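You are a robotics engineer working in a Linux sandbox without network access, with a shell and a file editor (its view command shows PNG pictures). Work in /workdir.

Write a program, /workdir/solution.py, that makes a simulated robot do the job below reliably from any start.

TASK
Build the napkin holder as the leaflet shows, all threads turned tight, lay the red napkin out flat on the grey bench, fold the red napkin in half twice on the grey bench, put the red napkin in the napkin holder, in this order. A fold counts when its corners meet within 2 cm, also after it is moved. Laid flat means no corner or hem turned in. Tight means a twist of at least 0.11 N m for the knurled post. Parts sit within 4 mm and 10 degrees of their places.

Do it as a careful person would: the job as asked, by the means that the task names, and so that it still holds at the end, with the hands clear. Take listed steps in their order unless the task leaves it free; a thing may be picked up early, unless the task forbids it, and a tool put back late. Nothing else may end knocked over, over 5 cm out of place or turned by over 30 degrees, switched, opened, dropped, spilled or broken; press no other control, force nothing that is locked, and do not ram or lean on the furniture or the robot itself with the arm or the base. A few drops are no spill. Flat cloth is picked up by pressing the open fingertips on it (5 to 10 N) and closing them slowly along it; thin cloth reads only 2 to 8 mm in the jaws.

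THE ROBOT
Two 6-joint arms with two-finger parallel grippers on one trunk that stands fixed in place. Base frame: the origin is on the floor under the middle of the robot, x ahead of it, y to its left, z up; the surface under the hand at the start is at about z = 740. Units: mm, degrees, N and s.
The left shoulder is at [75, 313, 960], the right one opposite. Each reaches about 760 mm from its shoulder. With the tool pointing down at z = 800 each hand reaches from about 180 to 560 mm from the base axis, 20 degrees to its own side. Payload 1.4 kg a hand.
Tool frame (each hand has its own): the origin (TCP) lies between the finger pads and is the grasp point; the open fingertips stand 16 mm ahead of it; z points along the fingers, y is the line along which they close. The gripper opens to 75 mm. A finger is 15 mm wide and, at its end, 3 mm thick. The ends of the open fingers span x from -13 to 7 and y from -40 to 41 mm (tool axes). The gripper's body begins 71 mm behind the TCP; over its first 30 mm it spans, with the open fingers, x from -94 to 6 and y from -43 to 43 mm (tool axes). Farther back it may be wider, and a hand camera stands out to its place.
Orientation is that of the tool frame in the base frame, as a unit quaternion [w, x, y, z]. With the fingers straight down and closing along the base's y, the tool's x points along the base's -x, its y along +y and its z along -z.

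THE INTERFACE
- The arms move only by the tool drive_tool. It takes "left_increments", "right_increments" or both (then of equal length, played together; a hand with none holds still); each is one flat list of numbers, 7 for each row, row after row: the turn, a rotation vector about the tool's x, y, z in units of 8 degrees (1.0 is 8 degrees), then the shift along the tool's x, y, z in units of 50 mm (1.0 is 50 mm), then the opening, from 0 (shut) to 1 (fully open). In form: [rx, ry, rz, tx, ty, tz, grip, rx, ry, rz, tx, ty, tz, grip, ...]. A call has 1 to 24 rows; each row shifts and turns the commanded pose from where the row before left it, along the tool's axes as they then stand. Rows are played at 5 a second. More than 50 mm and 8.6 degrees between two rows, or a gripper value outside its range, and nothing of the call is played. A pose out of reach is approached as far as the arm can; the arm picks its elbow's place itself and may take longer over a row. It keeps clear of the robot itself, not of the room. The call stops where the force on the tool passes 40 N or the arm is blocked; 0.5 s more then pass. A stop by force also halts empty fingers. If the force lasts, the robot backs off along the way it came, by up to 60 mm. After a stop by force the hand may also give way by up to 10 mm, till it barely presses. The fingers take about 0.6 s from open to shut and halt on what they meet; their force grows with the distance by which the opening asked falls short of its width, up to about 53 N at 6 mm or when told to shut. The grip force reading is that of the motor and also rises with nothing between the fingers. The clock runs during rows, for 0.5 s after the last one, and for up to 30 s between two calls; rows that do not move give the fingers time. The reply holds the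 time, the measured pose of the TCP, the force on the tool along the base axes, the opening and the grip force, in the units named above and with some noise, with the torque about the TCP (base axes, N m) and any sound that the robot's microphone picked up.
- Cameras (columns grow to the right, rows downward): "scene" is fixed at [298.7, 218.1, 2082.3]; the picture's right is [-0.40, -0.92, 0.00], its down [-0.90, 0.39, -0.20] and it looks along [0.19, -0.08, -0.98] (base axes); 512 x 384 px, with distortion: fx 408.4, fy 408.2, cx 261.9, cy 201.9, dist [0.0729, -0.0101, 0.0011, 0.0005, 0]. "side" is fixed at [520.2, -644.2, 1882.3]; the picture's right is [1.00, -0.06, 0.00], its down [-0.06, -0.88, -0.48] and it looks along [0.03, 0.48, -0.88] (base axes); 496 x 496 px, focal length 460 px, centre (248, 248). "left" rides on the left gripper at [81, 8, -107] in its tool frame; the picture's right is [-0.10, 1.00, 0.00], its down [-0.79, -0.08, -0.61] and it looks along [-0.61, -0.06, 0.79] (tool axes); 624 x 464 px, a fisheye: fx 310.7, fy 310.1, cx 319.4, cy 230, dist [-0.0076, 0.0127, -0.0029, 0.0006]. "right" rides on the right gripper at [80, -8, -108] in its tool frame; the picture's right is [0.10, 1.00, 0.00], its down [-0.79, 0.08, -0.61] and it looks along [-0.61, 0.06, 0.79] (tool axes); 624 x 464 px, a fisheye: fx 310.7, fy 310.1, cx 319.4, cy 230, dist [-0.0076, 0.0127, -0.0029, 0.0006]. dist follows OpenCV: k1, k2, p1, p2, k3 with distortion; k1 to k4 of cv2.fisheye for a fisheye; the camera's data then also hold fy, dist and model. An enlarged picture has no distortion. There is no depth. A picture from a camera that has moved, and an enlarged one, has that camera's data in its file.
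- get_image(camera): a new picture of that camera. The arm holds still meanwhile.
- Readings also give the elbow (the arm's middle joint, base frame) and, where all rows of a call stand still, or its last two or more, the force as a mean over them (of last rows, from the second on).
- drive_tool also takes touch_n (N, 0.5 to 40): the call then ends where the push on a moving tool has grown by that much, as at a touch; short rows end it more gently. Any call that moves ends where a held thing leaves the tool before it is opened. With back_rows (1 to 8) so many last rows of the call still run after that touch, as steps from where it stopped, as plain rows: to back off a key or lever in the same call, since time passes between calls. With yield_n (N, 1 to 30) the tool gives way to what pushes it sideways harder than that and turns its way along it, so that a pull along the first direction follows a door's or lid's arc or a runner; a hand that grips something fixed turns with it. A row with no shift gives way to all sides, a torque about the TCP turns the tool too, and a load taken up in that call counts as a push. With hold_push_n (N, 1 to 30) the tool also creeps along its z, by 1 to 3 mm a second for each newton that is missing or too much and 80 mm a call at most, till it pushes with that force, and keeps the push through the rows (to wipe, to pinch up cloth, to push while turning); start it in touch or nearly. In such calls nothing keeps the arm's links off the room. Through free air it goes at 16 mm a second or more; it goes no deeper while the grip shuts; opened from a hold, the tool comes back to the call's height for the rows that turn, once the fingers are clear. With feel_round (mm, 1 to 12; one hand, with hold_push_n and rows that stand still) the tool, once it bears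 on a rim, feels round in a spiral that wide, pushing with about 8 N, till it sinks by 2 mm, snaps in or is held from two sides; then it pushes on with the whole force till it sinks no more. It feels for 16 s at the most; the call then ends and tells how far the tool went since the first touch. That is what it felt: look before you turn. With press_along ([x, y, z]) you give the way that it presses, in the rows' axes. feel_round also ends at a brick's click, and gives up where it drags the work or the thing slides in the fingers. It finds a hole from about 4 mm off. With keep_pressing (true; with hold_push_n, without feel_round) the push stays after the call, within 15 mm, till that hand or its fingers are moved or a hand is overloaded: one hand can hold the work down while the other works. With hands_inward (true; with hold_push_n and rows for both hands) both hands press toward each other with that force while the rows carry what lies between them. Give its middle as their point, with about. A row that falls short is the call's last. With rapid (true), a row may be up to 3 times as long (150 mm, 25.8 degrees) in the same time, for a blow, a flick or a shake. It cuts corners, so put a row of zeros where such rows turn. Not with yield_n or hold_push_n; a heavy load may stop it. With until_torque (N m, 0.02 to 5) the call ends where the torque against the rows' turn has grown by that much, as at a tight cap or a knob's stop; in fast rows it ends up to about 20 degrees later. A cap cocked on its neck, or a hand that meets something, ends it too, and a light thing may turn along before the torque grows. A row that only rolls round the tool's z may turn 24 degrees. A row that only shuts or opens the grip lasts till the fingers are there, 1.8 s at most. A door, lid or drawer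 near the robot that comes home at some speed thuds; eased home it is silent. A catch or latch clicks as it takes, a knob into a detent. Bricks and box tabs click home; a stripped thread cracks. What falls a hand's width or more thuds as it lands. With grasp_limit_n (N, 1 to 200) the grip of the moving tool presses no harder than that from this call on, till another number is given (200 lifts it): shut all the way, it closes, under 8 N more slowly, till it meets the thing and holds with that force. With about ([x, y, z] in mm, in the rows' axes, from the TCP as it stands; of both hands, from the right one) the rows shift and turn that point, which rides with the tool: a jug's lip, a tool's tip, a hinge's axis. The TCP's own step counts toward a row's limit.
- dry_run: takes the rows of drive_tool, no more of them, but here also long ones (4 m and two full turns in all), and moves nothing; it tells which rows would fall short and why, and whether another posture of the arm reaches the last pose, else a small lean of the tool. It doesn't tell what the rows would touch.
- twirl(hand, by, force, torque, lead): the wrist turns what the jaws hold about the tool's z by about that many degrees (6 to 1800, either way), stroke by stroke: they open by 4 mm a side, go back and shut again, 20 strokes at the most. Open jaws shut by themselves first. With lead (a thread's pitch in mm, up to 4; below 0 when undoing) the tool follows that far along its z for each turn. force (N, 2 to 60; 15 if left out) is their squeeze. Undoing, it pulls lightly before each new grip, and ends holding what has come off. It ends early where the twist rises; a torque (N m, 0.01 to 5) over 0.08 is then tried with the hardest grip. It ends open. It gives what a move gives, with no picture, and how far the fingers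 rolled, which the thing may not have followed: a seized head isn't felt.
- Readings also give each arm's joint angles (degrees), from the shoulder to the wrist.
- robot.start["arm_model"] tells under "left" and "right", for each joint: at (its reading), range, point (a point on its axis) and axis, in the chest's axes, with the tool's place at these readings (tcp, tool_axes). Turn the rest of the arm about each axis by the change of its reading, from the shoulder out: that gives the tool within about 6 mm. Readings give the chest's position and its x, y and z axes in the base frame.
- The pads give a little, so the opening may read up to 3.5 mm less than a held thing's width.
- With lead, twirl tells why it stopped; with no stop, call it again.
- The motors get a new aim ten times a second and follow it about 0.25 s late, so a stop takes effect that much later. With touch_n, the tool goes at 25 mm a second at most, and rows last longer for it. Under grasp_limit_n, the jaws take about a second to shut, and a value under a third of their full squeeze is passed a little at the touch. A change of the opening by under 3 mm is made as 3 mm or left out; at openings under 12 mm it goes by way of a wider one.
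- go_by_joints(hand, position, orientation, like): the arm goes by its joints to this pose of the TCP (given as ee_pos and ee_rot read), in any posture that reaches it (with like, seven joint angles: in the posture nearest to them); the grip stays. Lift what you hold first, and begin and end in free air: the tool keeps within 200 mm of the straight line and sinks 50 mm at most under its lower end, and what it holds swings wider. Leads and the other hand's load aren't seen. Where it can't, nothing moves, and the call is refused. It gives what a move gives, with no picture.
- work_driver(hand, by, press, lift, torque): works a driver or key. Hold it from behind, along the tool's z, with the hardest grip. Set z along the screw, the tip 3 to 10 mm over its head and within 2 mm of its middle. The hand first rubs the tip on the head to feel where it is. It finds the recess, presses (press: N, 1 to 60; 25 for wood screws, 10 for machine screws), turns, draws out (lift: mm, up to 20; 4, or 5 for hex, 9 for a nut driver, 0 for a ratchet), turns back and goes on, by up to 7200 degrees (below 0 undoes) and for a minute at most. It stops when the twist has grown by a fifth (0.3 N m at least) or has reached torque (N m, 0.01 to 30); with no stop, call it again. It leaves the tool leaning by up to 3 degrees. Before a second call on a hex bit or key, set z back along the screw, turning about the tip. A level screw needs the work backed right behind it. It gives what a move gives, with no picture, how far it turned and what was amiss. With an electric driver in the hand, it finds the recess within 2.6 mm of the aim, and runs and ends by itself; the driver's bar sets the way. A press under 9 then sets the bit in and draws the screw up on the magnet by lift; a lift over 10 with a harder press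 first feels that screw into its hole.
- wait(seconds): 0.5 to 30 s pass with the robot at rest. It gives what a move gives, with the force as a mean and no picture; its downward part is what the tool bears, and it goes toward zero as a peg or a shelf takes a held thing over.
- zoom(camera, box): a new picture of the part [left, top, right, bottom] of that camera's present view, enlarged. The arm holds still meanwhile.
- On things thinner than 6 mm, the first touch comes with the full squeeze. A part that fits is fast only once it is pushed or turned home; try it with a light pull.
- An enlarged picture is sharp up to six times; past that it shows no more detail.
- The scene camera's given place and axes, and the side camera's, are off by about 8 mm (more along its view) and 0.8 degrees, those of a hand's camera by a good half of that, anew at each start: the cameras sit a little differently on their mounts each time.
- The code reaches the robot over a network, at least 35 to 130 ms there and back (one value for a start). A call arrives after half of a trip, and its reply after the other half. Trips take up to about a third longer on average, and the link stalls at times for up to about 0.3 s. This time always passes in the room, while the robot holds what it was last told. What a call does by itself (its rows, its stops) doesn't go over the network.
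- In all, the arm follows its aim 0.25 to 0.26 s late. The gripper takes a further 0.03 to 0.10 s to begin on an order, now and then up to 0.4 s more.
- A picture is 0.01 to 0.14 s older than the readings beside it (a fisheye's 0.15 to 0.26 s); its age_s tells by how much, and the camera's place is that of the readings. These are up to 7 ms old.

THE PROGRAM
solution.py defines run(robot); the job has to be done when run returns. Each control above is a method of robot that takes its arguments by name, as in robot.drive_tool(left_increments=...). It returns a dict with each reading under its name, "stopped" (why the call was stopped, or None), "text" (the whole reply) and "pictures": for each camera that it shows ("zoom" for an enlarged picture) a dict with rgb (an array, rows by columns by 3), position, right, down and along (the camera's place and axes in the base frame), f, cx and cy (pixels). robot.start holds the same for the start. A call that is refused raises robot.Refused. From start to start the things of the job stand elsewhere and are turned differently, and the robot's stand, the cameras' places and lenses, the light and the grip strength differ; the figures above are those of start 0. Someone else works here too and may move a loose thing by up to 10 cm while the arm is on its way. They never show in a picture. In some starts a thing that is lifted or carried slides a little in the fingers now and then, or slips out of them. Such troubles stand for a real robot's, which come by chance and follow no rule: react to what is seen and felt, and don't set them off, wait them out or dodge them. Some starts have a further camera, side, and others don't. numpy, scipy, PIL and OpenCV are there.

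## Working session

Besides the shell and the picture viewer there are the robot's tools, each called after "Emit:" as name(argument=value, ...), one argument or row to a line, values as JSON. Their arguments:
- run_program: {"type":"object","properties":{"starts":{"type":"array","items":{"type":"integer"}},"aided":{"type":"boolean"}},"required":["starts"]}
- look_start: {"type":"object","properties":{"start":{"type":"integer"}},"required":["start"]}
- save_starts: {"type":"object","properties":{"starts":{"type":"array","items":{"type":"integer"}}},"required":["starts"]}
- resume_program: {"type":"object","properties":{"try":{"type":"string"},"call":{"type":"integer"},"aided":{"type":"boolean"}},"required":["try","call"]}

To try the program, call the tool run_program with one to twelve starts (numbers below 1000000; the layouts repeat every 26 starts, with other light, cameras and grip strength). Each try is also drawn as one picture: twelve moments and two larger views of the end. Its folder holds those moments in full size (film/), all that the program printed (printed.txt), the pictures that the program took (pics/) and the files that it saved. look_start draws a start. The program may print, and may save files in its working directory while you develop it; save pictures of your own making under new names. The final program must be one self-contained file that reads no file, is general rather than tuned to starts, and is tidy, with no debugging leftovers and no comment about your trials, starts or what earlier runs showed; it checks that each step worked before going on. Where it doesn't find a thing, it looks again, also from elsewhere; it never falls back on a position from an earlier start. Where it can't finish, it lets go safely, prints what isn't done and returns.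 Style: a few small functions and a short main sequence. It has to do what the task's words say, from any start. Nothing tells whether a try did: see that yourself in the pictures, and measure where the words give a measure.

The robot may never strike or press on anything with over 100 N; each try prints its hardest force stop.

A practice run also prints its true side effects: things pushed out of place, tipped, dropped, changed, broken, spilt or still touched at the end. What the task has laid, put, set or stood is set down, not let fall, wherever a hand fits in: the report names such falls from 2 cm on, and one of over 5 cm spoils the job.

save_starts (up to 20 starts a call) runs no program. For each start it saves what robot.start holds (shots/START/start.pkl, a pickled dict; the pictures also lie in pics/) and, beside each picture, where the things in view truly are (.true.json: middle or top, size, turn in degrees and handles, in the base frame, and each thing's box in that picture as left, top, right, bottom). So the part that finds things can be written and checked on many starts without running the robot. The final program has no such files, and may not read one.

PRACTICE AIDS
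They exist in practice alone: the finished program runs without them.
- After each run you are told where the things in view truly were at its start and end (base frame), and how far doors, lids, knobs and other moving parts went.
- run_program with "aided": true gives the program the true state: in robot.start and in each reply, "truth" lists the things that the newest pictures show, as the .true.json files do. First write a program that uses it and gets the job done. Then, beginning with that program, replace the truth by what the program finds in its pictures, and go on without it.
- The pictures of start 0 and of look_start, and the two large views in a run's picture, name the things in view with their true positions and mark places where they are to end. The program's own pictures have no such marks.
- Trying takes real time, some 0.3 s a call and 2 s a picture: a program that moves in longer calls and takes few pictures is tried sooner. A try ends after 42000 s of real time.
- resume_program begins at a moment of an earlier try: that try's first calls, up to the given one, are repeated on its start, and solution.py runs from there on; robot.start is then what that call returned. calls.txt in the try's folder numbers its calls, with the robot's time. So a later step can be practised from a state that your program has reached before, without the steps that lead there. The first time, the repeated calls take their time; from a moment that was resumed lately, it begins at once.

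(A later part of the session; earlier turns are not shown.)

```bash
cd /workdir && sed -n 1,207p src/c_plan.py
```

```text
# ---------------------------------------------------------------- the room, and ways through it

TRUNK = [Block(shift(0, 0, 822), (148, 420, 22), 21), Block(shift(0, 0, 1000), (0, 0, 600), 45)]
TRUNK += [Block(shift(60, y, 900), (0, 0, 80), 68) for y in (-300, 300)]
# Balls on the forearm, the wrist and the tool, which the robot keeps from those of its other arm.
GUARDS = [np.array([(215, 0, 45, 45)]), np.array([(72, 0, -82, 33), (70, 0, -52, 31), (4, 0, -10, 48)]),
          np.array([(-92, -33, -74, 12), (-92, 0, -74, 12), (-92, 33, -74, 12), (-2, 0, -15, 33), (-44, 0, -153, 33), (92, 0, -121, 10)])]


class Room:
    """What is known of the bench and the things on it."""

    def __init__(self, robot):
        self.rig = Rig(robot)
        self.bench = self.holder = self.board = None
        self.parts, self.heap, self.clutter = [], [], []
        self.mishaps, self.chance = 0, np.random.default_rng(0)

    def whims(self, shape):
        """Random additions to the scores of plans, so that after mishaps other plans get their turn."""
        return self.chance.normal(0, min(self.mishaps, 4), shape)

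    def fixtures(self):
        """The bench, and walls that may stand beside and behind it."""
        x, y = BENCH_SIZE / 2
        return [Block(self.bench @ shift(z=-200), (x, y, 200)), Block(self.bench @ shift(y=y + 215), (2000, 200, 2000)),
                Block(self.bench @ shift(x=x + 200), (200, 2000, 2000))]

    def obstacles(self, without=()):
        blocks = self.fixtures() + self.heap + self.clutter
        if self.holder is not None:
            blocks += [Block(self.holder, (HOLDER_HALF, HOLDER_HALF, HOLDER_TOP)), Block(self.board, (*BOARD_HALF, BOARD_TOP))]
            blocks += [capsule(*carry(self.board, [(x, y, 5), (x, y, 24)]), 8) for x in (-35, 35) for y in (-22, 140)]
            blocks += [capsule(*carry(self.holder, [(x, y, 5), (x, y, SOCKET_TOP - 6)]), 7)
                       for x in (-SOCKET_X, SOCKET_X) for y in (-SOCKET_Y, SOCKET_Y)]
            blocks += [Block(self.holder @ shift(y=SLOT_Y), (39, 6, SLOT_TOP)), Block(self.board @ shift(y=-128), (24, 7, 22))]
            blocks += [Block(self.holder @ shift(x, STUD_Y), (0, 0, STUD_TOP - 3), 3) for x in (-STUD_X, STUD_X)]
            blocks += [Block(self.board @ shift(x, -75), (0, 0, 16), 3) for x in (-41, 41)]
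        for part in self.parts:
            if part not in without and part.pose is not None:
                blocks += part.blocks()
        return blocks

    def clearance(self, hand, tools, width=None, without=(), other=None, load=True):
        """For each tool pose, the least distance from the hand and its load to anything else."""
        tools = np.asarray(tools).reshape(-1, 4, 4)
        balls = hand_balls(hand.opening if width is None else width)
        if hand.part is not None and load:
            balls = np.r_[balls, place_balls(hand.grasp, hand.part.balls)]
        points, least = place_balls(tools, balls)[..., :3], trunk_gap(hand, tools, balls)
        for block in self.obstacles([*without, hand.part]):
            near = norm(tools[:, :3, 3] - block.centre) < block.reach + 340
            if near.any():
                least[near] = np.minimum(least[near], (block.distance(points[near]) - balls[:, 3]).min(1))
        partner = self.rig.other(hand)
        if other is not False:
            theirs = arm_balls(partner, partner.aim if other is None else other) + [0, 0, 0, 20]
            theirs = theirs[theirs[:, 3] > 29]
            least = np.minimum(least, (norm(points[:, balls[:, 3] > 9, None] - theirs[:, :3])
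                                       - balls[balls[:, 3] > 9, 3:] - theirs[:, 3]).min((1, 2)))
        return least


def place_balls(poses, balls):
    """Balls carried by one or many poses."""
    centres = balls[:, :3] @ np.swapaxes(poses[..., :3, :3], -1, -2) + poses[..., None, :3, 3]
    return np.concatenate([centres, np.broadcast_to(balls[:, 3:], (*centres.shape[:-1], 1))], -1)


def trunk_gap(hand, tools, balls):
    """The room left to the robot's own trunk, which it keeps clear of by its motors' readings."""
    points = place_balls(hand.motors(tools), balls)[..., :3]
    return np.min([block.distance(points) - balls[:, 3] for block in TRUNK], (0, -1))


def ball_gap(a, b):
    """The least distance from one or many sets of balls to another."""
    return (norm(a[..., None, :3] - b[:, :3]) - a[..., None, 3] - b[:, 3]).min((-1, -2))


def arm_balls(hand, tool, width=None):
    upper, fore, wrist, _ = arm_frames(hand.side, hand.joints(tool))
    links = np.r_[np.linspace(at(upper), at(fore), 5), np.linspace(at(fore), at(wrist), 5)]
    return np.r_[place_balls(tool, hand_balls(hand.opening if width is None else width)), np.c_[links, np.full(10, 64.0)]]


def arms_apart(tools):
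    """The least gap between the two arms at a pose for each: in truth, and as the robot reckons it from its motors."""
    a, b = (arm_balls(hand, tool, 42.0) for hand, tool in tools.items())
    guards = [np.concatenate([*map(place_balls, arm_frames(hand.side, hand.joints(tool))[1:], GUARDS)]) for hand, tool in tools.items()]
    return min(ball_gap(a[a[:, 3] > 7], b[b[:, 3] > 7]), ball_gap(*guards))


def gap_to_partner(hand, tool):
    partner = hand.rig.other(hand)
    return arms_apart({hand: tool, partner: partner.aim})


def route(room, hand, goal, margin):
    """A free way through the air to the goal, as poses."""
    start = hand.aim
    ends = room.clearance(hand, [start, goal])
    best, best_gap = None, -np.inf
    aside, inward, chance = hand.side * 110 * Y + 40 * Z, 60 * Z - 180 * X, room.chance
    ways = [(0, 0, 0), (50 * Z, 50 * Z, 0), (0, 90 * Z, 0), (90 * Z, 0, 0), (110 * Z, 110 * Z, 0), (0, aside, 0), (aside, 0, 0), (aside, aside, 0),
            (-80 * start[:3, 2], 0, 0), (0, -80 * goal[:3, 2], 0), (-80 * start[:3, 2], -80 * goal[:3, 2], 0), (60 * Z, 60 * Z, 1), (0, 0, 1)]
    ways += [(inward, 0, 0), (0, inward, 0), (inward, 0, 1), (0, inward, 1)]
    ways += [(chance.normal(aside / 3, 60) * (i % 3 != 0), chance.normal(aside / 3, 60) * (i % 3 != 1), i % 2) for i in range(90)]
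    for leave, arrive, by_home in ways:
        stops = [moved(start, leave), *[rest_pose(hand)] * by_home, moved(goal, arrive)]
        if np.any(hand.slack(stops) < np.minimum(0.5, hand.slack([start, *[start] * by_home, goal]) - 0.1)):
            continue
        path = hand.line(stops[0]) if np.any(leave) else []
        for a, b in zip(stops, stops[1:]):
            path += hand.arc(b, a)
        path += hand.line(goal, start=stops[-1]) if np.any(arrive) else []
        dense = [blend(a, b, share) for a, b in zip([start] + path, path) for share in (0.5, 1.0)]
        gone = np.array([[apart(p, end)[0] for end in (start, goal)] for p in dense])
        wanted = np.minimum(margin, (ends - 2 + 0.15 * gone).min(1))
        gap = (room.clearance(hand, dense) - wanted).min()
        if gap > best_gap:
            best, best_gap = path, gap
        if gap >= 0:
            break
    if best_gap < 4 - margin:
        raise Mishap(f"no free way for the {hand.name} hand to {at(goal).round()}")
    return best


def travel(room, hand, goal, opening=None):
    """Move a hand through the air; where it is held up, it gives way and tries a wider one."""
    hand.catch_up()
    for margin in (12, 30, 50):
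        path = route(room, hand, goal, margin)
        halted = hand.follow(path + path[-1:], opening)
        if np.all(np.array(apart(hand.pose, goal)) < np.array((9, 2.2)) * (1 if margin == 12 else 1.6)):
            return
        if halted:
            give_way(room, hand)
        else:
            hand.catch_up(0)
    raise Mishap(f"the {hand.name} hand is blocked")


def give_way(room, hand):
    """Shift a hand a little, to where it has more room."""
    def merit(tools):
        return np.minimum(room.clearance(hand, tools), 10 * hand.slack(tools)).sum() + min(gap_to_partner(hand, tools[-1]), 80)

    ways = unit(room.chance.normal(size=(40, 3)))
    hand.follow(list(max(([moved(hand.aim, far * way) for far in (15, 30, 45)] for way in ways), key=merit)))


def rest_pose(hand):
    return shift(290, 340 * hand.side, 960) @ DOWN


def park_pose(room, hand):
    """A pose far to the hand's own side, clear of the walls."""
    for y, yaw in ((470, 30), (470, 0), (445, 0), (420, 0), (395, 0), (370, 0)):
        tool = shift(200, y * hand.side, 980) @ turn(Z, yaw * hand.side) @ DOWN
        balls = place_balls(tool, hand_balls(JAW_SPAN))
        if min((wall.distance(balls[:, :3]) - balls[:, 3]).min() for wall in room.fixtures()) > 20:
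            break
    return tool


def park(room, *hands):
    """Move hands out of the scene camera's way."""
    for hand in hands:
        if apart(hand.aim, park_pose(room, hand))[0] > 15:
            travel(room, hand, park_pose(room, hand))


def attitudes(tilts=(0, 15, 30, 45), step=15):
    """Tool orientations that lean from straight down by the given angles."""
    leans = [np.eye(4)] * (0 in tilts) + [turn(turn(Z, a)[:3, 0], t) for t in tilts if t for a in range(0, 360, 30)]
    return np.array([lean @ turn(Z, yaw) @ DOWN for lean in leans for yaw in range(0, 360, step)])


ATTITUDES = attitudes((0, 15, 30, 45, 60, 75))


def lookouts(room, hand, point, distances, lowest=850.0, gaze=(-0.3, 0, 1)):
    """Free, reachable tool poses whose camera has the point in the open part of its picture."""
    tools = np.concatenate([ATTITUDES] * len(distances))
    sight = np.repeat(distances, len(ATTITUDES))[:, None] * unit(gaze) + at(hand.mount)
    tools[:, :3, 3] = point - np.einsum("nij,nj->ni", tools[:, :3, :3], sight)
    tools = tools[(hand.slack(tools) > 5) & (tools[:, 2, 3] > lowest)]
    return tools[room.clearance(hand, tools, JAW_SPAN if hand.part is None else None) > 25] if len(tools) else tools


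def gaze_of(hand, tools, point):
    return unit(point - (tools @ hand.mount)[..., :3, 3])


def look_at(room, hand, point, distance, along=-Z, lowest=850.0):
    """Move a hand's camera so that it sees the point along about the given direction."""
    for stretch in (1.0, 1.3, 1.7, 2.3):
        tools = lookouts(room, hand, point, [distance * stretch], lowest)
        if len(tools):
            effort = np.abs(hand.joints(tools) - hand.joints(hand.aim)).sum(1)
            travel(room, hand, tools[np.argmax(gaze_of(hand, tools, point) @ unit(along) - effort / 1500)])
            return hand.picture()
    raise Mishap(f"the {hand.name} hand cannot look at {point.round()}")
```

```bash
cd /workdir && ./py - <<'EOF'
from sub import sub
H='h_handling.py'
sub(H, '''# `skew` is that of the cloth there, to the ridge. An exact pinch is aimed by the hand's camera, and an even one has to draw in both sides alike.
# At a brim the fingers lean outward with their straight sides to the cloth, so as to take nothing but the lower layer's hem.
Pinch = collections.namedtuple("Pinch", "place closing cost skew exact even opening press brim leans",
                               defaults=(0.0, 0.0, True, False, PINCH_OPENING, 12.0, False, (0, 10, 20, 27, 38)))''',
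'''# `skew` is that of the cloth there, to the ridge. An exact pinch is aimed by the hand's camera, and an even one has to draw in both sides alike.
# `tilt` lowers the finger that stands ahead on the closing way. At a brim the fingers lean outward with their straight sides to the cloth,
# so as to take nothing but the lower layer's hem.
Pinch = collections.namedtuple("Pinch", "place closing cost skew exact even opening press tilt brim leans",
                               defaults=(0.0, 0.0, True, False, PINCH_OPENING, 12.0, 1.5, False, (0, 10, 20, 27, 38)))''')
sub(H, '''                                 self.room.clearance(hand, moved(tools[1:], 8 * Z), self.parting, other=False).min())
''', '''                                 self.room.clearance(hand, moved(tools[1:], 8 * Z), self.parting, other=False).min(),
                                 trunk_gap(hand, hand.pushing(tools[0], -pinch.press * Z, FINGERTIPS), hand_balls(pinch.opening)) + 11)
''')
sub(H, '''        self.through(7, 8, 15)
        rig.drive(''', '''        self.through(7, 8, 15)
        for hand in self.grips:
            hand.catch_up()
        rig.drive(''')
sub(H, '''        self.land(landing)
''', '''        self.through(landing, -2, 14)
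''')
sub(H, '''    def land(self, first):
        self.through(first, -2, 14)

''', '')
sub(H, '''    def __init__(self, room, spots, motion=np.eye(4), widest=0.0):
        along = unit(spots[1] - spots[0])
        super().__init__(room, [[Pinch(spot, turn(Z, by)[:2, :2] @ along, opening=0) for by in (0, 30, 60, 90, 120, 150)] for spot in spots], square_to(along), widest)''',
'''    def __init__(self, room, spots, motion=np.eye(4), widest=0.0, presses=(6, 6)):
        along = unit(spots[1] - spots[0])
        pinches = [[Pinch(spot, turn(Z, by)[:2, :2] @ along, opening=0, press=press) for by in range(0, 180, 30)] for spot, press in zip(spots, presses)]
        super().__init__(room, pinches, square_to(along), widest)''')
sub(H, '''        steps = [(0, 3, 0), (0, 0, 0), (0, 0, 2), (0, 0, 4), *((i, 0, 6) for i in range(len(paths[rig.left]))), (-1, 0, 6)]
        rig.drive({hand: [(hand.pushing(moved(path[i], rise * Z), -force * Z, FINGERTIPS), 0) for i, rise, force in steps] for hand, path in paths.items()})
        sweep(''', '''
        def pressed(hand, index, by, share=1.0):
            return hand.pushing(moved(paths[hand][index], by), -share * self.grips[hand][1].press * Z, FINGERTIPS), 0

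        steps = [(0, 3 * Z, 0), (0, 0, 0), (0, 0, 0.3), (0, 0, 0.7), *((i, 0) for i in range(len(paths[rig.left])))]
        if not rig.drive({hand: [pressed(hand, *step) for step in steps] for hand in paths}):
            lags = {hand: np.clip(carry(path[-1], FINGERTIPS) - carry(hand.pose, FINGERTIPS), -18, 18) * [1, 1, 0] for hand, path in paths.items()}
            print("   lags", [lag.round() for lag in lags.values()])
            rig.drive({hand: [pressed(hand, -1, share * lag) for share in (0.5, 1)] for hand, lag in lags.items()})
        sweep(''')
import re
s=open('/workdir/src/'+H).read()
i=s.index('def take_pleats'); j=s.index('def wait_for_squeeze')
s=s[:i]+'''def take_pleats(rig, cloth, targets):
    """Pinch, and pinch anew where the jaws are empty, jammed, or off the middle that they are to hold; returns the corrections of all hands, or of none."""
    shifts, tilts = dict.fromkeys(targets, np.zeros(3)), {hand: pinch.tilt for hand, (_, pinch) in targets.items()}
    for other_tilt in (3.0, 0.0, 1.5, 1.5):
        pinches = {hand: pinch for hand, (_, pinch) in targets.items()}
        tools = {hand: moved(tool @ pose(FINGERTIPS) @ turn(X, tilts[hand] * np.sign(tool[:2, 1] @ pinch.closing)) @ pose(-FINGERTIPS), 4 * Z)
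                 for hand, (tool, pinch) in targets.items()}
        sweep(rig, {hand: [moved(tool, shifts[hand])] for hand, tool in tools.items()}, 20)
        rig.settle({hand: moved(tool, shifts[hand]) for hand, tool in tools.items()}, 2.0, 1)
        shifts.update({hand: seen_shift(hand, cloth, pinch.place, shifts[hand]) for hand, pinch in pinches.items() if pinch.exact})
        if any(hand.slack(moved(tool, shifts[hand])) < 0 for hand, tool in tools.items()):
            break
        rig.settle({hand: moved(tool, shifts[hand]) for hand, tool in tools.items()}, 1.3, 3)
        watch_pinch(rig, 'before')
        press_and_close(rig, pinches)
        watch_pinch(rig, 'shut')
        for hand, pinch in pinches.items():
            miss = off_middle(hand, cloth, pinch) if pinch.even else 0.0
            print("   pinched", hand.name, "tilt", round(tilts[hand], 1), "width", hand.width, *["miss", round(miss, 1)] * pinch.even)
            tilts[hand] = tilts[hand] - np.clip(miss / 7, -1.3, 1.3) if pinch.even else other_tilt
            if hand.width > PLEAT and (not pinch.even or abs(miss) < 5.5 and hand.width < JAM):
                del targets[hand]
        if not targets:
            return shifts
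        if all(pinch.even for pinch in pinches.values()):
            press_and_open(rig, {hand: pinches[hand] for hand in targets})
        else:
            let_go(rig, {hand: pinches[hand].opening for hand in targets}, 6)
    return {}


def watch_pinch(rig, name):
    pass


def press_through(rig, rests, pinches, steps):
    """Press the fingertips on the cloth by shares of the full press and at openings, with a jiggle that keeps the joints from sticking."""
    return rig.drive({hand: [(hand.pushing(rests[hand], -share * pinch.press * Z, FINGERTIPS) @ shift(0.6 * (i % 2)), width) for i, (share, width) in enumerate(steps(hand))]
                      for hand, pinch in pinches.items()})


def press_and_close(rig, pinches):
    rests = {hand: moved(hand.aim, -6 * Z) for hand in pinches}
    press_through(rig, rests, pinches, lambda hand: [(share, hand.opening) for share in (0, 0.3, 0.6, 1, 1)])
    if press_through(rig, rests, pinches, lambda hand: [(1, width) for width in (*np.arange(hand.opening, 11, -5)[1:], 0, 0)]):
        press_through(rig, rests, pinches, lambda hand: [(1, hand.width)] * 2 + [(1, 0)] * 3)
    sweep(rig, {hand: [rest] for hand, rest in rests.items()}, 15)
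    wait_for_squeeze(rig, pinches)


def press_and_open(rig, pinches):
    """Undo pinches, so that the cloth lies flat again."""
    rests = {hand: hand.aim for hand in pinches}
    press_through(rig, rests, pinches, lambda hand: [(0.5, width) for width in (0, 0, *np.linspace(12, pinches[hand].opening, 7), pinches[hand].opening)])
    sweep(rig, {hand: [rest, moved(rest, 8 * Z)] for hand, rest in rests.items()}, 15)


'''+s[j:]
open('/workdir/src/'+H,'w').write(s)
G='g_cloth.py'
sub(G, '''def off_middle(hand, cloth, pinch, drawn):
    """By the stripes in the hand's picture, how far along its closing way the jaws stand from the cloth's point that is to be pinched.
    The cloth has been drawn in from each side by about `drawn`."""''', '''def off_middle(hand, cloth, pinch):
    """By the stripes in the hand's picture, how far along its closing way the shut jaws stand from the cloth's point that was to be pinched."""''')
sub(G, 'steps + drawn, aside', 'steps + pinch.opening / 2 - 2, aside')
sub(G, '''    def margin(self, near, outward):
        """The wave of the top layer's stripes, counted from the outline inward. It moves on by as much as a lower layer sticks out."""
        steps = np.arange(22, 22 + 2 * STRIPES)
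        return stripe_wave(self.read(self.red, strip(self.edge(near, outward), -outward, steps, np.arange(-15, 16, 3)[:, None] * square_to(outward))), steps)''',
'''    def margin(self, way, aside=0.0):
        """The wave of the top layer's stripes, counted inward from the edge that lies in a direction. It moves on by as much as a lower layer sticks out."""
        (outward, middle, half), steps = self.side(way), np.arange(22, 22 + 2 * STRIPES)
        edge = self.edge(middle + half * outward + aside * square_to(outward), outward)
        return stripe_wave(self.read(self.red, strip(edge, -outward, steps, np.arange(-15, 16, 3)[:, None] * square_to(outward))), steps)''')
I='i_napkin.py'
sub(I, '''def holds(room, cloth):
    """Pairs of tips by which to lift the napkin, with their promise: true corners, a hem between them, a wide span, and the near side, which hung lowest."""''',
'''def holds(room, cloth, loose):
    """Pairs of tips by which to lift the napkin, with their promise: true corners, a hem between them, the `loose` side, which hung lowest,
    and a wide span, though not the whole length of a napkin that lies like a rope."""''')
sub(I, 'far = min(a.place[0], b.place[0]) - cloth.outline[:, 0].min()', 'far = max(cloth.outline @ loose) - max(a.place @ loose, b.place @ loose)')
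sub(I, '''            yield 100 * (a.true + b.true) + 70 * hem + 0.4 * span - beyond''', '''            width = span - 1.7 * max(0, span - 100 - 600 * cloth.share)
            yield 100 * (a.true + b.true) + 70 * hem + 0.4 * width - beyond''')
s=open('/workdir/src/'+I).read()
i=s.index('def plan_spread'); j=s.index('def middle_pinches')
s=s[:i]+'''def plan_spread(room, cloth, lays, loose):
    """The most promising lift. Held by two true corners, the napkin is pulled toward the robot and should come to lie flat; if it nearly does
    after so many `lays`, that is done again. Else it is pulled away, which leaves the corners that hung lowest near at hand."""
    yaw, depth = heading(room.bench[:, 0]), NAPKIN - HEM_INSET - PINCH_OPENING / 2
    toward = free_place(room, (NAPKIN, NAPKIN), yaw, (410, 20)) @ shift(NAPKIN / 2 - depth)
    away = free_place(room, (280, NAPKIN + 50), yaw + 180, (400, 30)) @ shift(-140)
    best = (-np.inf, None)
    for promise, a, b, inward in sorted(holds(room, cloth, loose), key=lambda hold: -hold[0])[:40]:
        fit = lays < 3 and cloth.share > 0.8 and norm(b.place - a.place) > NAPKIN - 20 if lays else min(a.true, b.true) > 0.42
        for neat in (True, False)[not (fit and inward[0] > 0):]:
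            if promise + 100 * neat - 15 > best[0]:
                pinches = [tip_pinches(cloth, tip, inward, neat and tip.true > 0.4) for tip in (a, b)]
                way = (inward, toward, HEM_PULL) if neat else (-inward * np.sign(inward[0]), away, ROUGH_PULL)
                drape = Drape(room, pinches, *way, NAPKIN + 5).plan()
                print("   hold", a.place.round(), b.place.round(), round(a.true, 2), round(b.true, 2), round(promise), round(heading(inward)), neat, drape.cost)
                best = max(best, (promise + 100 * neat - drape.cost, drape), key=lambda choice: choice[0])
    for tip in sorted(cloth.tips, key=lambda tip: tip.angle - 100 * tip.true + 10 * room.whims(())):
        for hand in room.rig.hands if best[1] is None else ():
            drape = Drape(room, [tip_pinches(cloth, tip, unit(cloth.centre - tip.place), False)], -X[:2], away, ROUGH_PULL).plan(hand)
            best = max(best, (-drape.cost, drape), key=lambda choice: choice[0])
    require(best[1], "no part of the napkin is within reach")
    return best[1]


def plan_smoothing(room, cloth, hem_first):
    """Pull two corners of a nearly flat napkin apart: the near ones if their hem is slack, or the ends of a diagonal that falls short.
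    The finger at the worse end presses less, so that it wipes outward over its corner."""
    frame = cloth.rectangle()[0]
    corners = cloth.outline[[np.argmax(cloth.outline @ frame[:2, :2] @ signs) for signs in ((1, 1), (-1, -1), (1, -1), (-1, 1))]]
    a, b = corners[corners[:, 0].argsort()[:2]]
    slides = []
    if hem_first and 300 < norm(b - a) and (cloth.bow(a, b) > 9 or norm(b - a) < NAPKIN - 14):
        inward = square_to(unit(b - a)) * np.sign(square_to(b - a)[0])
        spots = np.array([cloth.edge(spot, -inward) + 10 * inward for spot in (a + 22 * unit(b - a), b - 22 * unit(b - a))])
        slides.append(Slide(room, spots, widest=NAPKIN - 30))
    for a, b in sorted(corners.reshape(2, 2, 2), key=lambda ends: norm(ends[1] - ends[0])):
        trues = np.array([max(tip.true * (norm(tip.place - end) < 20) for tip in cloth.tips) for end in (a, b)])
        if 440 < norm(b - a) and (norm(b - a) < DIAGONAL - 6 or trues.min() < 0.2):
            presses = np.where(trues == trues.max(), 9, 4.5) if trues.min() < 0.3 else (6, 6)
            slides.append(Slide(room, np.array([a, b]) + np.outer((22, -22), unit(b - a)), widest=DIAGONAL - 26, presses=presses))
    return next((slide for slide in slides if slide.plan().grips), None)


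def is_flat(cloth, leeway=0.0):
    """Whether the napkin lies flat with no corner or hem turned in."""
    corners = np.array([tip.place for tip in cloth.tips if tip.true > 0.2 * 0.5 ** leeway])
    return len(corners) == 4 and cloth.share > 0.95 - leeway / 300 and all(
        norm(b - a) > NAPKIN - 19 - leeway / 2 and cloth.bow(a, b) < 12 + leeway for a, b in zip(corners, np.roll(corners, 1, 0)))


'''+s[j:]
open('/workdir/src/'+I,'w').write(s)
sub(G, '''    def margin(self''', '''    def bow(self, a, b):
        """How far the outline strays from the straight line between two of its points."""
        return norm(np.linspace(a, b, 24)[:, None] - self.outline).min(1).max()

    def margin(self''')
sub(I, 'Pinch(place + by * along, along, even=True)', 'Pinch(place + by * along, along, even=True, tilt=0.0)')
sub(I, '''def plan_tweak(room, cloth, opened, inset=28, opening=36, press=9):
    opened, middle, half = cloth.side(opened)
    pinch = Pinch(cloth.edge(middle - half * opened, -opened) + inset * opened, opened, opening=opening, press=press)''',
'''def plan_tweak(room, cloth, opened, inset=14, opening=44, tilt=0.0):
    check_first_fold(cloth, opened)
    opened, middle, half = cloth.side(opened)
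    pinch = Pinch(cloth.edge(middle - half * opened, -opened) + inset * opened, opened, opening=opening, press=9, tilt=tilt)''')
sub(I, '''brim._replace(opening=48, press=9, brim=True, leans=(20, 27)), closed._replace(opening=48, press=9)''', '''brim._replace(opening=48, tilt=-0.6, brim=True, leans=(20, 27)), closed._replace(opening=48, tilt=-0.6)''')
sub(I, '''* outward, -inward, opening=30))''', '''* outward, -inward, opening=30, press=3))''')
sub(I, '''def spread(room):
    """Lift the napkin and pull it out, and smooth what is nearly flat, till it lies flat."""''', '''def look(room):
    return persist(room, "find the napkin", lambda: find_napkin(room), lambda: let_go_and_look(room), 3)


def spread(room, folded):
    """Lift the napkin and pull it out, and smooth what is nearly flat, till it lies flat where it can be folded. Returns how it lies."""''')
sub(I, '''        if is_flat(cloth, np.clip(moves.count("h") - 3, 0, 6)):
            return True''', '''        flat = is_flat(cloth, np.clip(moves.count("h") - 3, 0, 6))
        if flat and plan_first_fold(room, cloth).grips:
            return cloth''')
sub(I, '''        lays = moves.rpartition("r")[2].count("h")
        slide = moves.endswith(("h", "hs")) and cloth.share > 0.7 and plan_smoothing(room, cloth)
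        move = slide or plan_spread(room, cloth, lays == 0 or lays < 3 and cloth.share > 0.8)''',
'''        lays, smoothings = moves.rpartition("r")[2].count("h"), len(moves) - len(moves.rstrip("s"))
        nearly = (lays or cloth.share > 0.9) and not flat and cloth.share > (0.7, 0.7, 0.88, 0.93, 2)[smoothings]
        slide = nearly and plan_smoothing(room, cloth, smoothings in (0, 3))
        move = slide or plan_spread(room, cloth, lays, X[:2] if folded and not moves else -X[:2])''')
sub(I, '''def fold_and_stow(room):
    """Each move is planned from a look that checks the move before."""
    opened = -make(room, "fold the napkin", plan_first_fold).end[:2, 0]
''', '''def bare_brim(room, opened, flat_margin):
    """Tweak the once folded napkin till its lower hem sticks out far enough to be pinched alone."""
    for tweaks in itertools.count():
        brim = wave_shift(look(room).margin(opened) / flat_margin)
        print("   brim", round(brim, 1))
        if brim > 7 - tweaks / 2:
            return
        expect(tweaks < 4, "the lower hem stays covered")
        make(room, "bare the lower hem", plan_tweak, opened)


def fold_and_stow(room, flat):
    """Each move is planned from a look that checks the move before."""
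    fold = make(room, "fold the napkin", plan_first_fold)
    opened = fold.end[:2, 0]
    bare_brim(room, opened, flat.margin(fold.start[:2, 0]))
''')
sub(I, '''    cloth = find_napkin(room)
    check_second_fold(cloth, scoop''', '''    cloth = look(room)
    check_second_fold(cloth, scoop''')
sub(I, '''    for _ in range(rounds):
        try:
            spread(room)
            return fold_and_stow(room)''', '''    for attempt in range(rounds):
        try:
            return fold_and_stow(room, spread(room, attempt > 0))''')
EOF
python3 build.py && python3 -m pyflakes solution.py 2>/dev/null | head; cat tests/cloth_common.py; cat dev/devtail.py | head -90
```

```text
def loose_blocks(room):
    """dev: unassembled parts as obstacles, from the truth"""
    out = []
    for t in room.rig.robot.truth:
        if 'centre' in t and t['name'] in ('wire rail', 'name plate', 'knurled post'):
            half = {'wire rail': (5, 85, 72), 'name plate': (40, 5, 50), 'knurled post': (22, 22, 30)}[t['name']]
            out.append(Block(flat_pose(*(np.array(t['centre']) + room.off)[:2], t['yaw']), half))
    return out
def unbuilt(robot):
    room = surveyed(robot); park(room, *room.rig.hands); find_clutter(room); room.heap = []
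    room.clutter += loose_blocks(room)
    return room
_zoom = Rig.zoom
def _zoom2(s, *a, **k):
    s.last_zoom = _zoom(s, *a, **k); return s.last_zoom
Rig.zoom = _zoom2
def look(room, name):
    c = find_napkin(room); z = room.rig.last_zoom
    z.truth = things(room.rig, 'red napkin'); z.grey = room.grey; z.off = room.off; keep(z, name); c.view = z; c.name = name
    c.open = z.truth[0]['lies_open'] if z.truth else -1; c.tc = np.array(z.truth[0]['own_corners']) + room.off if z.truth else np.zeros((4, 3))
    checkpoint(room, name); clock(room, f'{name} open {c.open} share {c.share:.2f}')
    return c
def mark(c, d):
    p = [g[1].place for g in d.grips.values()]; c.view.marks = [(p[0], p[-1])] + [(g[1].place - 19 * g[1].closing, g[1].place + 19 * g[1].closing) for g in d.grips.values()]; keep(c.view, c.name)
    print('   plan', round(d.cost), [(h.name, at(t[0])[:2].round().tolist(), round(heading(t[0][:3, 0])), [round(float(np.degrees(np.arccos(np.clip(-p[2, 2], -1, 1))))) for p in t[[0, 6, -1]]]) for h, t in {h: d.tools(h, *g, d.span)[0] for h, g in d.grips.items()}.items()], at(d.end).round())
def gaps(tc): return [round(float(norm(tc[a] - tc[b]))) for a, b in itertools.combinations(range(4), 2)]
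def relink(room):
    for p in room.parts: p.kind = {'post': POST, 'rail': RAIL}.get(p.kind.name, PLATE); p.balls = p.kind.balls
tag = ['']
def snap(room, name, cams):
    for cam in cams:
        if cam == 'side' and cam not in room.rig.robot.start['pictures'] and not getattr(room, 'side', True): continue
        try: v = room.rig.picture(cam) if cam == 'side' else getattr(room.rig, cam).picture()
        except Exception: continue
        v.truth = things(room.rig, 'red napkin'); v.off = room.off; v.hands = [(h.pose, h.width) for h in room.rig.hands]; keep(v, f'{tag[0]}_{name}_{cam}')
def offs(d, tc):
    """corners in the frame of the drape's end, rounded"""
    return carry(inv(d.end), tc).round().astype(int).tolist() if len(tc) else None
def tcs(room):
    t = things(room.rig, 'red napkin'); return np.array(t[0]['own_corners']) + room.off if t else np.zeros((0, 3))
def watch_hang(d):
    if tag[0][:1] in 'fs': snap(d.room, 'hang', ['side']); print('   hang', offs(d, tcs(d.room)))
def watch_down(d):
    if tag[0][:1] in 'fs': snap(d.room, 'down', ['side']); print('   down', offs(d, tcs(d.room)))
def pair_gaps(tc): return sorted(gaps(tc))
def folds(room, c, story):
    room.mishaps = 0; tag[0] = 'f1'
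    d = plan_fold(room, c); mark(c, d); d.play(c)
    c = look(room, 'f1'); story.append(f'f1 {pair_gaps(c.tc)[:2]} {c.rectangle()[1].round()}'); print('   laid', offs(d, c.tc))
    return fold2(room, c, story)
def fold2(room, c, story):
    s = plan_turn(room, c); s.play(c)
    c = look(room, 't'); story.append(f't {pair_gaps(c.tc)[:2]}'); tag[0] = 'f2'
    d = plan_fold(room, c, s.opened); mark(c, d); d.width -= 4; d.play(c)
    c = look(room, 'f2'); story.append(f'f2 {pair_gaps(c.tc)[-1]} {c.rectangle()[1].round()}'); print('   laid', offs(d, c.tc))
    return c
def stow_test(room, c, story, k, opened, into=None):
    tag[0] = f's{k}'; held = unit(c.tc.mean(0)[:2] - c.centre) * (1 if opened else -1)
    d = plan_stow(room, c, held, flat_pose(390, 0, 0, CLOTH_Z) if into is None else into); mark(c, d); d.play(c)
    c = look(room, f's{k}'); story.append(f'{"O" if opened else "C"} {pair_gaps(c.tc)[-1]} {c.rectangle()[1].round()}'); print('   laid', offs(d, c.tc))
    return c
def run_no(): return int(_os.getcwd().split('/')[-1].split('_')[0])


import pickle as _pk, time as _tm
np.set_printoptions(precision=1, suppress=True, linewidth=170)
class _Log:
    """dev wrapper: records every call"""
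    def __init__(s, robot):
        s._r = robot; s.start = robot.start; s.Refused = robot.Refused; s.n = 0; s.last = robot.start; s.truth = robot.start.get('truth', [])
        s.f = open('calls.pkl', 'wb'); _pk.dump(('start', {}, robot.start), s.f); s.t0 = _tm.time()
    def __getattr__(s, name):
        def call(**k):
            r = getattr(s._r, name)(**k); s.n += 1; s.last = r
            if 'truth' in r: s.truth = r['truth']
            _pk.dump((name, k, r), s.f); s.f.flush()
            if r.get('stopped'): print('   [%d stopped] %s' % (s.n, r['stopped'][:150]))
            for key in r:
                if 'sound' in key or 'heard' in key: print('   [%d %s] %s' % (s.n, key, r[key]))
            return r
        return call
def things(rig, name):
    return [t for t in rig.robot.truth if t['name'] == name]
class _P(_pk.Pickler):
    def persistent_id(s, o):
        if isinstance(o, _Log): return 'robot'
        if isinstance(o, type) and globals().get(o.__name__) is o: return 'G:' + o.__name__
    def reducer_override(s, o):
        if globals().get(type(o).__name__) is type(o) and not isinstance(o, (_Log, tuple)):
            d = dict(o.__dict__)
            if isinstance(o, View): d['tones'] = {}
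            return (object.__new__, (type(o),), d)
        return NotImplemented
def checkpoint(room, name, extra=None):
    n = room.rig.robot.n
    with open(f'ck_{n}.pkl', 'wb') as f: _P(f).dump((room, extra, n))
    print(f'[checkpoint {name}: call {n}]')
def restore(robot, run, n):
    class U(_pk.Unpickler):
        def persistent_load(s, i): return robot if i == 'robot' else globals()[i[2:]]
    room, extra, robot.n = U(open(f'/workdir/runs/{run}/ck_{n}.pkl', 'rb')).load()
    return room, extra
def keep(view, name):
    cv2.imwrite(name + '.png', view.rgb[..., ::-1])
    d = {k: v for k, v in view.__dict__.items() if k not in ('tones', 'hand')}; d['hand'] = view.hand.name if view.hand else None
    _pk.dump(d, open(name + '.pk', 'wb'))
import os as _os
def start_no(): return int(_os.getcwd().split('start')[-1].split('_')[0])
def surveyed(robot):
    """dev: survey with cache per start number"""
    path = f'/workdir/cache/{start_no()}.pkl'
    room = Room(robot); rig = room.rig
    if _os.path.exists(path):
        d = _pk.load(open(path, 'rb'))
        room.bench, room.holder, room.board, rig.scene_pose = d['room']
        for h in rig.hands: h.offsets, h.base, h.mount = d[h.name]
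        for h in rig.hands: h.follow(h.arc(rest_pose(h)) + [rest_pose(h)])
    else:
        survey(room)
        _pk.dump({'room': (room.bench, room.holder, room.board, rig.scene_pose), **{h.name: (h.offsets, h.base, h.mount) for h in rig.hands}}, open(path, 'wb'))
    robot.get_image(camera='scene')
    t = [t for t in robot.truth if t['name'] == 'napkin holder' and 'centre' in t]
    b = [t for t in robot.truth if t['name'] == 'rail board']
    room.off = np.zeros(3)
    if t: room.off[:2] = (at(room.holder) - t[0]['centre'])[:2] if not b else ((at(room.holder) - t[0]['centre'] + at(room.board) - b[0]['centre']) / 2)[:2]
    return room
def true_corners(room):
    room.rig.robot.get_image(camera='scene')
    n = things(room.rig, 'red napkin')[0]
    return np.array(n['own_corners']) + room.off, n['lies_open']
def see(room, name=None, low=(180, -330), high=(760, 400)):
    rig = room.rig; v = rig.overview()
    if not hasattr(room, 'grey'):
        P = Plan(v, 740, (0, -900), (1000, 600), 10.0); room.grey = np.median(P.logs[P.seen & within(P.points, room.bench, BENCH_SIZE / 2)], 0)
    z = rig.zoom(v, box((low[0], high[0]), (low[1], high[1]), (740,)))
    z.truth = [t for t in rig.robot.truth if t['name'] == 'red napkin']; z.grey = room.grey; z.off = room.off
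    if name: keep(z, name)
    return Cloth(room, z)
def clock(room, what):
    print(f'{what}: sim {room.rig.reply["time"]:.0f} real {_tm.time() - room.rig.robot.t0:.0f} call {room.rig.robot.n}')
import traceback as _tb, builtins as _bi
_logf = open('log.txt', 'w')
def print(*a, **k):
    _bi.print(*a, file=_logf, flush=True)
def say(*a):
    print(*a); _bi.print(*a)
def guard(f):
    def run(robot):
        try: f(_Log(robot))
        except Exception as e:
            print(_tb.format_exc()); say('EXC', repr(e)[:150], [f'{x.name}:{x.lineno}' for x in _tb.extract_tb(e.__traceback__)[-4:]])
    return run
```

```bash
cd /workdir && grep -n "scooped\|stopped\|checkpoint" runs/152_start3/log.txt | tail; cat dev/hard.py; cat dev/sync.py | head -20; tail -22 runs/152_start3/calls.txt | cut -c1-160
```

```text
1:[checkpoint w: call 129]
11:[checkpoint t: call 140]
21:[checkpoint f2: call 167]
27:   [178 stopped] stopped in row 7 (left hand): the force on the tool passed its limit at 48 N (the readings are from after the stop); the commanded pose is now the mea
28:   scooped stopped in row 7 (left hand): the force on the tool passed i [1.7, 3.7]
30:[checkpoint s: call 200]
from util import *
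import re,sys
def show(run,n,back=3):
    C=calls(run); k=max(int(x) for x in re.findall(r'call (\d+)\]',open(f'/workdir/runs/{run}/log.txt').read()) if int(x)<n)
    room=ck(run,k); rig=room.rig
    print('holder',at(room.holder),heading(room.holder[:3,0]),'board',at(room.board))
    for i in range(n-back,n+2):
        nm,a,r=C[i]
        if 'left_ee_pos' not in r: continue
        print(i,nm,{k:(len(v)//7 if isinstance(v,list) else v) for k,v in a.items()},r.get('heard'))
        for h in rig.hands:
            h.update(r); T=h.pose
            print('    ',h.name,carry(T,FINGERTIPS),'z',T[:3,2],'x',T[:3,0],r[h.name+'_joint angles'],h.force,room.clearance(h,[T],3,other=False))
    print(C[n][2]['text'][:500])
    return room,C
if __name__=='__main__': show(sys.argv[1],int(sys.argv[2]),2)
# replay commands: compare hypotheses of what the robot does to the commanded pose when a call falls short or stops
from util import *
import re,sys,glob
def step(T,row): return T@pose(row[3:6]*50,Rotation.from_rotvec(row[:3]*8,degrees=True).as_matrix())
def light(run):
    f=open(f'/workdir/runs/{run}/calls.pkl','rb'); out=[]
    while True:
        try: n,a,r=pickle.load(f)
        except EOFError: return out
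        r.pop('pictures',0); out.append((n,a,r))
def extra(r): return [l for l in r['text'].split('\n') if not re.match(r'(time|left_|right_|chest|left joints allow|right joints allow|stops so|heard)',l)]
if __name__=='__main__':
    run,a0,a1=sys.argv[1],int(sys.argv[2]),int(sys.argv[3]); C=light(run); cmd={h:readpose(C[0][2],h) for h in('left','right')}
    for i,(n,a,r) in enumerate(C[:a1]):
        if n!='drive_tool': continue
        hs=[h for h in cmd if h+'_increments' in a]
        for h in hs:
            for row in np.reshape(a[h+'_increments'],(-1,7)): cmd[h]=step(cmd[h],row)
        if i>=a0: print(i,{h[0]:len(a[h+'_increments'])//7 for h in hs},[np.round(apart(cmd[h],readpose(r,h)),1) for h in cmd],[e[:130] for e in extra(r)])
        if r['stopped'] or 'hand out of reach' in r['text']:
179 311.5 s drive_tool
180 312.8 s wait
181 314.1 s wait
182 315.5 s wait
183 316.8 s wait
184 318.1 s wait
185 319.4 s wait
186 320.8 s wait
187 322.1 s wait
188 323.6 s drive_tool
189 326.9 s drive_tool
190 327.8 s drive_tool
191 329.4 s wait
192 330.6 s drive_tool
193 332.0 s drive_tool
194 333.6 s drive_tool
195 335.3 s drive_tool
196 336.5 s drive_tool
197 340.2 s drive_tool
198 344.5 s drive_tool
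199 344.6 s get_image
200 345.0 s zoom
```

```bash
cd /workdir/dev && ../py - <<'EOF'
from sync import *
C=light('152_start3'); print(len(C))
o=127
for i in range(176,182):
    n,a,r=C[i-o]
    print(i,n,[ (r[h+'_ee_pos'], r[h+'_wrist_force'], r[h+'_grip_width'], r[h+'_grasp_force']) for h in ('left','right')])
n,a,r=C[178-o]; print(r['text'][:1500]); print(np.reshape(a['left_increments'],(-1,7))*[8,8,8,50,50,50,75])
EOF
```

```text
74
176 drive_tool [([314.3, 197.7, 762.0], [0.3, -2.1, -2.2], 30.3, 0.1), ([336.4, 43.0, 766.0], [-2.9, -5.3, 3.1], 30.3, 0.2)]
177 drive_tool [([314.7, 196.7, 761.8], [-1.4, 2.2, 4.3], 30.3, 0.1), ([338.0, 43.1, 766.1], [-2.0, -3.5, 4.5], 29.9, 0.2)]
178 drive_tool [([310.6, 197.0, 759.6], [-0.2, -0.8, 0.1], 19.4, 0.0), ([336.9, 44.2, 763.9], [-0.3, 0.6, -1.3], 12.6, 0.0)]
179 drive_tool [([335.5, 191.1, 759.1], [-1.5, 0.7, 7.8], 1.7, 49.6), ([345.1, 51.6, 759.1], [-2.2, -1.9, 6.5], 3.7, 15.6)]
180 wait [([335.5, 191.1, 759.0], [-1.6, -0.2, 6.6], 1.7, 49.5), ([345.2, 51.6, 759.1], [-1.8, -1.2, 6.8], 3.7, 15.1)]
181 wait [([335.5, 191.1, 759.0], [-1.7, 0.0, 6.1], 1.7, 50.1), ([345.3, 51.6, 759.1], [-2.6, -1.2, 7.8], 3.7, 15.6)]
time: 310.0
left_ee_pos: [310.6, 197.0, 759.6]
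left_ee_rot: [0.317, 0.687, 0.653, 0.008]
left_wrist_force: [-0.2, -0.8, 0.1]
left_moment: [0.06, 0.05, 0.04]
left_grip_width: 19.4
left_grasp_force: 0.0
left_joint angles: [22.6, 14.3, 0.0, 165.6, -34.8, 76.7, -66.2]
left_elbow: [139.1, 267.0, 1216.1]
right_ee_pos: [336.9, 44.2, 763.9]
right_ee_rot: [-0.328, 0.731, -0.598, 0.013]
right_wrist_force: [-0.3, 0.6, -1.3]
right_moment: [0.03, -0.05, 0.04]
right_grip_width: 12.6
right_grasp_force: 0.0
right_joint angles: [57.3, 35.3, 0.0, 123.4, -16.7, 95.5, -46.0]
right_elbow: [152.9, -155.0, 1176.0]
left joints allow a turn about the tool's z of: [50.0, -200.0]
right joints allow a turn about the tool's z of: [170.0, -70.0]
chest position: [0.1, -0.1, 959.8]
chest axes: [[1.0, 0.0, 0.0], [0.0, 1.0, 0.0], [0.0, 0.0, 1.0]]
stops so far: 1, the hardest at 48 N
stopped in row 7 (left hand): the force on the tool passed its limit at 48 N (the readings are from after the stop); the commanded pose is now the measured one
[[ 0.66 -0.15  0.27  0.79 -0.91  1.55 30.  ]
 [ 0.    0.   -0.    0.78 -0.88  1.59 30.  ]
 [ 1.12  0.51 -0.44  3.09 -6.79  0.58 30.  ]
 [ 1.12  0.51 -0.44  2.71 -6.33 -0.2  30.  ]
 [ 0.01 -0.   -0.01  1.08  3.36  2.39 26.  ]
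 [ 0.01 -0.   -0.01  1.11  2.41  2.43 20.  ]
 [-0.   -0.   -0.    0.76  0.66  1.66 14.  ]
 [-0.02 -0.    0.01  0.45 -3.47  0.98  0.  ]
 [-0.   -0.    0.    0.   -0.    0.    0.  ]
 [ 0.    0.    0.   -0.    0.   -0.    0.  ]]
```

```bash
cd /workdir && ./py - <<'EOF'
from sub import sub
H='h_handling.py'
s=open('/workdir/src/'+H).read()
i=s.index("        steps = [(*self.bite[0], rise, force)"); j=s.index("        wait_for_squeeze(rig, paths)")
s=s[:i]+'''        rig.drive({hand: [(hand.pushing(moved(tool(hand, *self.bite[0], rise), lags[hand]), -force * Z, FINGERTIPS), hand.opening)
                          for rise, force in ((2, 0), (0, 0), (-2, 0.5), (-3, 1.5), (-3, 2))] for hand in paths})
        floors = {hand: np.clip((carry(hand.pose, FINGERTIPS) - carry(tool(hand, *self.bite[0], 0), FINGERTIPS))[2], -5, 3) for hand in paths}
        print("   floors", floors.values(), [(carry(hand.pose, FINGERTIPS) - carry(tool(hand, *self.bite[0], 0), FINGERTIPS)) for hand in paths])
        rows = {hand: [(moved(tool(hand, *step, floors[hand]), lags[hand]), step[1]) for step in self.bite] for hand in paths}
        stop = rig.drive(rows)
        if stop:
            rig.drive({hand: rows[hand][-4:] for hand in paths})
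'''+s[j:]
open('/workdir/src/'+H,'w').write(s)
EOF
cat > tests/t13.py <<'EOF'
@guard
def run(robot):
    room, _ = restore(robot, '152_start3', 167); relink(room)
    c = look(room, 'f2'); go(room, c, rescoop(room, c, X[:2], Y[:2]), 's')
    say(open('log.txt').read()[:1500])
EOF
python3 build.py tests/cloth_common.py tests/t10.py tests/t13.py
```

```text
(no output)
```

Emit:
resume_program(
  try="152_start3",
  call=167,
  aided=true,
)

```text
start 3: the program ran to its end; ended at 346 s after 35 calls; force stops 0; side effects: none; picture: runs/153_start3/film.png
truly, at the start (base frame, mm): napkin holder middle [508.0, -368.0, 752.0], turned 42.0 degrees; name plate middle [340.0, 391.0, 769.0], turned -103.0 degrees; wire rail middle [527.0, 383.0, 778.0], turned -103.0 degrees; knurled post middle [647.0, 407.0, 751.0], turned 43.0 degrees; wire rail middle [510.0, 315.0, 778.0], turned -103.0 degrees; knurled post middle [386.0, 378.0, 760.0], turned -58.0 degrees; red napkin middle [506.0, -6.0, 759.0], its own corners [[539.0, 16.0, 741.0], [593.0, -76.0, 742.0], [491.0, -103.0, 741.0], [377.0, 105.0, 741.0]], 24% lying open; grey bench top [648.0, -20.0, 740.0], turned -90.0 degrees; napkin holder top [508.0, -368.0, 752.0], turned 42.0 degrees; rail board middle [465.0, 361.0, 755.0], turned -103.0 degrees
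truly, at the end (base frame, mm): napkin holder middle [508.0, -368.0, 752.0], turned 42.0 degrees; name plate middle [340.0, 391.0, 769.0], turned -103.0 degrees; wire rail middle [527.0, 383.0, 778.0], turned -103.0 degrees; knurled post middle [647.0, 407.0, 751.0], turned 43.0 degrees; wire rail middle [510.0, 315.0, 778.0], turned -103.0 degrees; knurled post middle [386.0, 378.0, 760.0], turned -58.0 degrees; red napkin middle [418.0, 9.0, 743.0], its own corners [[509.0, 102.0, 741.0], [510.0, 99.0, 743.0], [512.0, 92.0, 749.0], [496.0, 99.0, 741.0]], 26% lying open; grey bench top [648.0, -20.0, 740.0], turned -90.0 degrees; napkin holder top [508.0, -368.0, 752.0], turned 42.0 degrees; rail board middle [465.0, 361.0, 755.0], turned -103.0 degrees
s   6  14 x 191  191  191  180 y  84   82   80   84 z -1   1   7  -1 9
 laid   9  19 x 177  178  180  164 y  91   88   81   88 z -1   1   7  -1
[checkpoint f2: call 169]
f2 open 0.26 share 0.25: sim 294 real 1 call 169
s   6  14 x 191  191  191  180 y  84   82   80   84 z -1   1   7  -1 9
   seen left [ 6 -4] 0.92927057 0.897216796875
   seen right [12 16] 0.90070343 0.8887939453125
   floors dict_values([np.float64(3.0), np.float64(3.0)]) [array([-0.8,  1.1,  3.3]), array([ 0. , -0.5,  4.5])]
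   scooped None [2.0, 4.1]
   down [2.0, 3.7]
[checkpoint s: call 202]
s open 0.26 share 0.26: sim 345 real 180 call 202
 laid   9  19 x 177  178  180  164 y  91   88   81   88 z -1   1   7  -1
```

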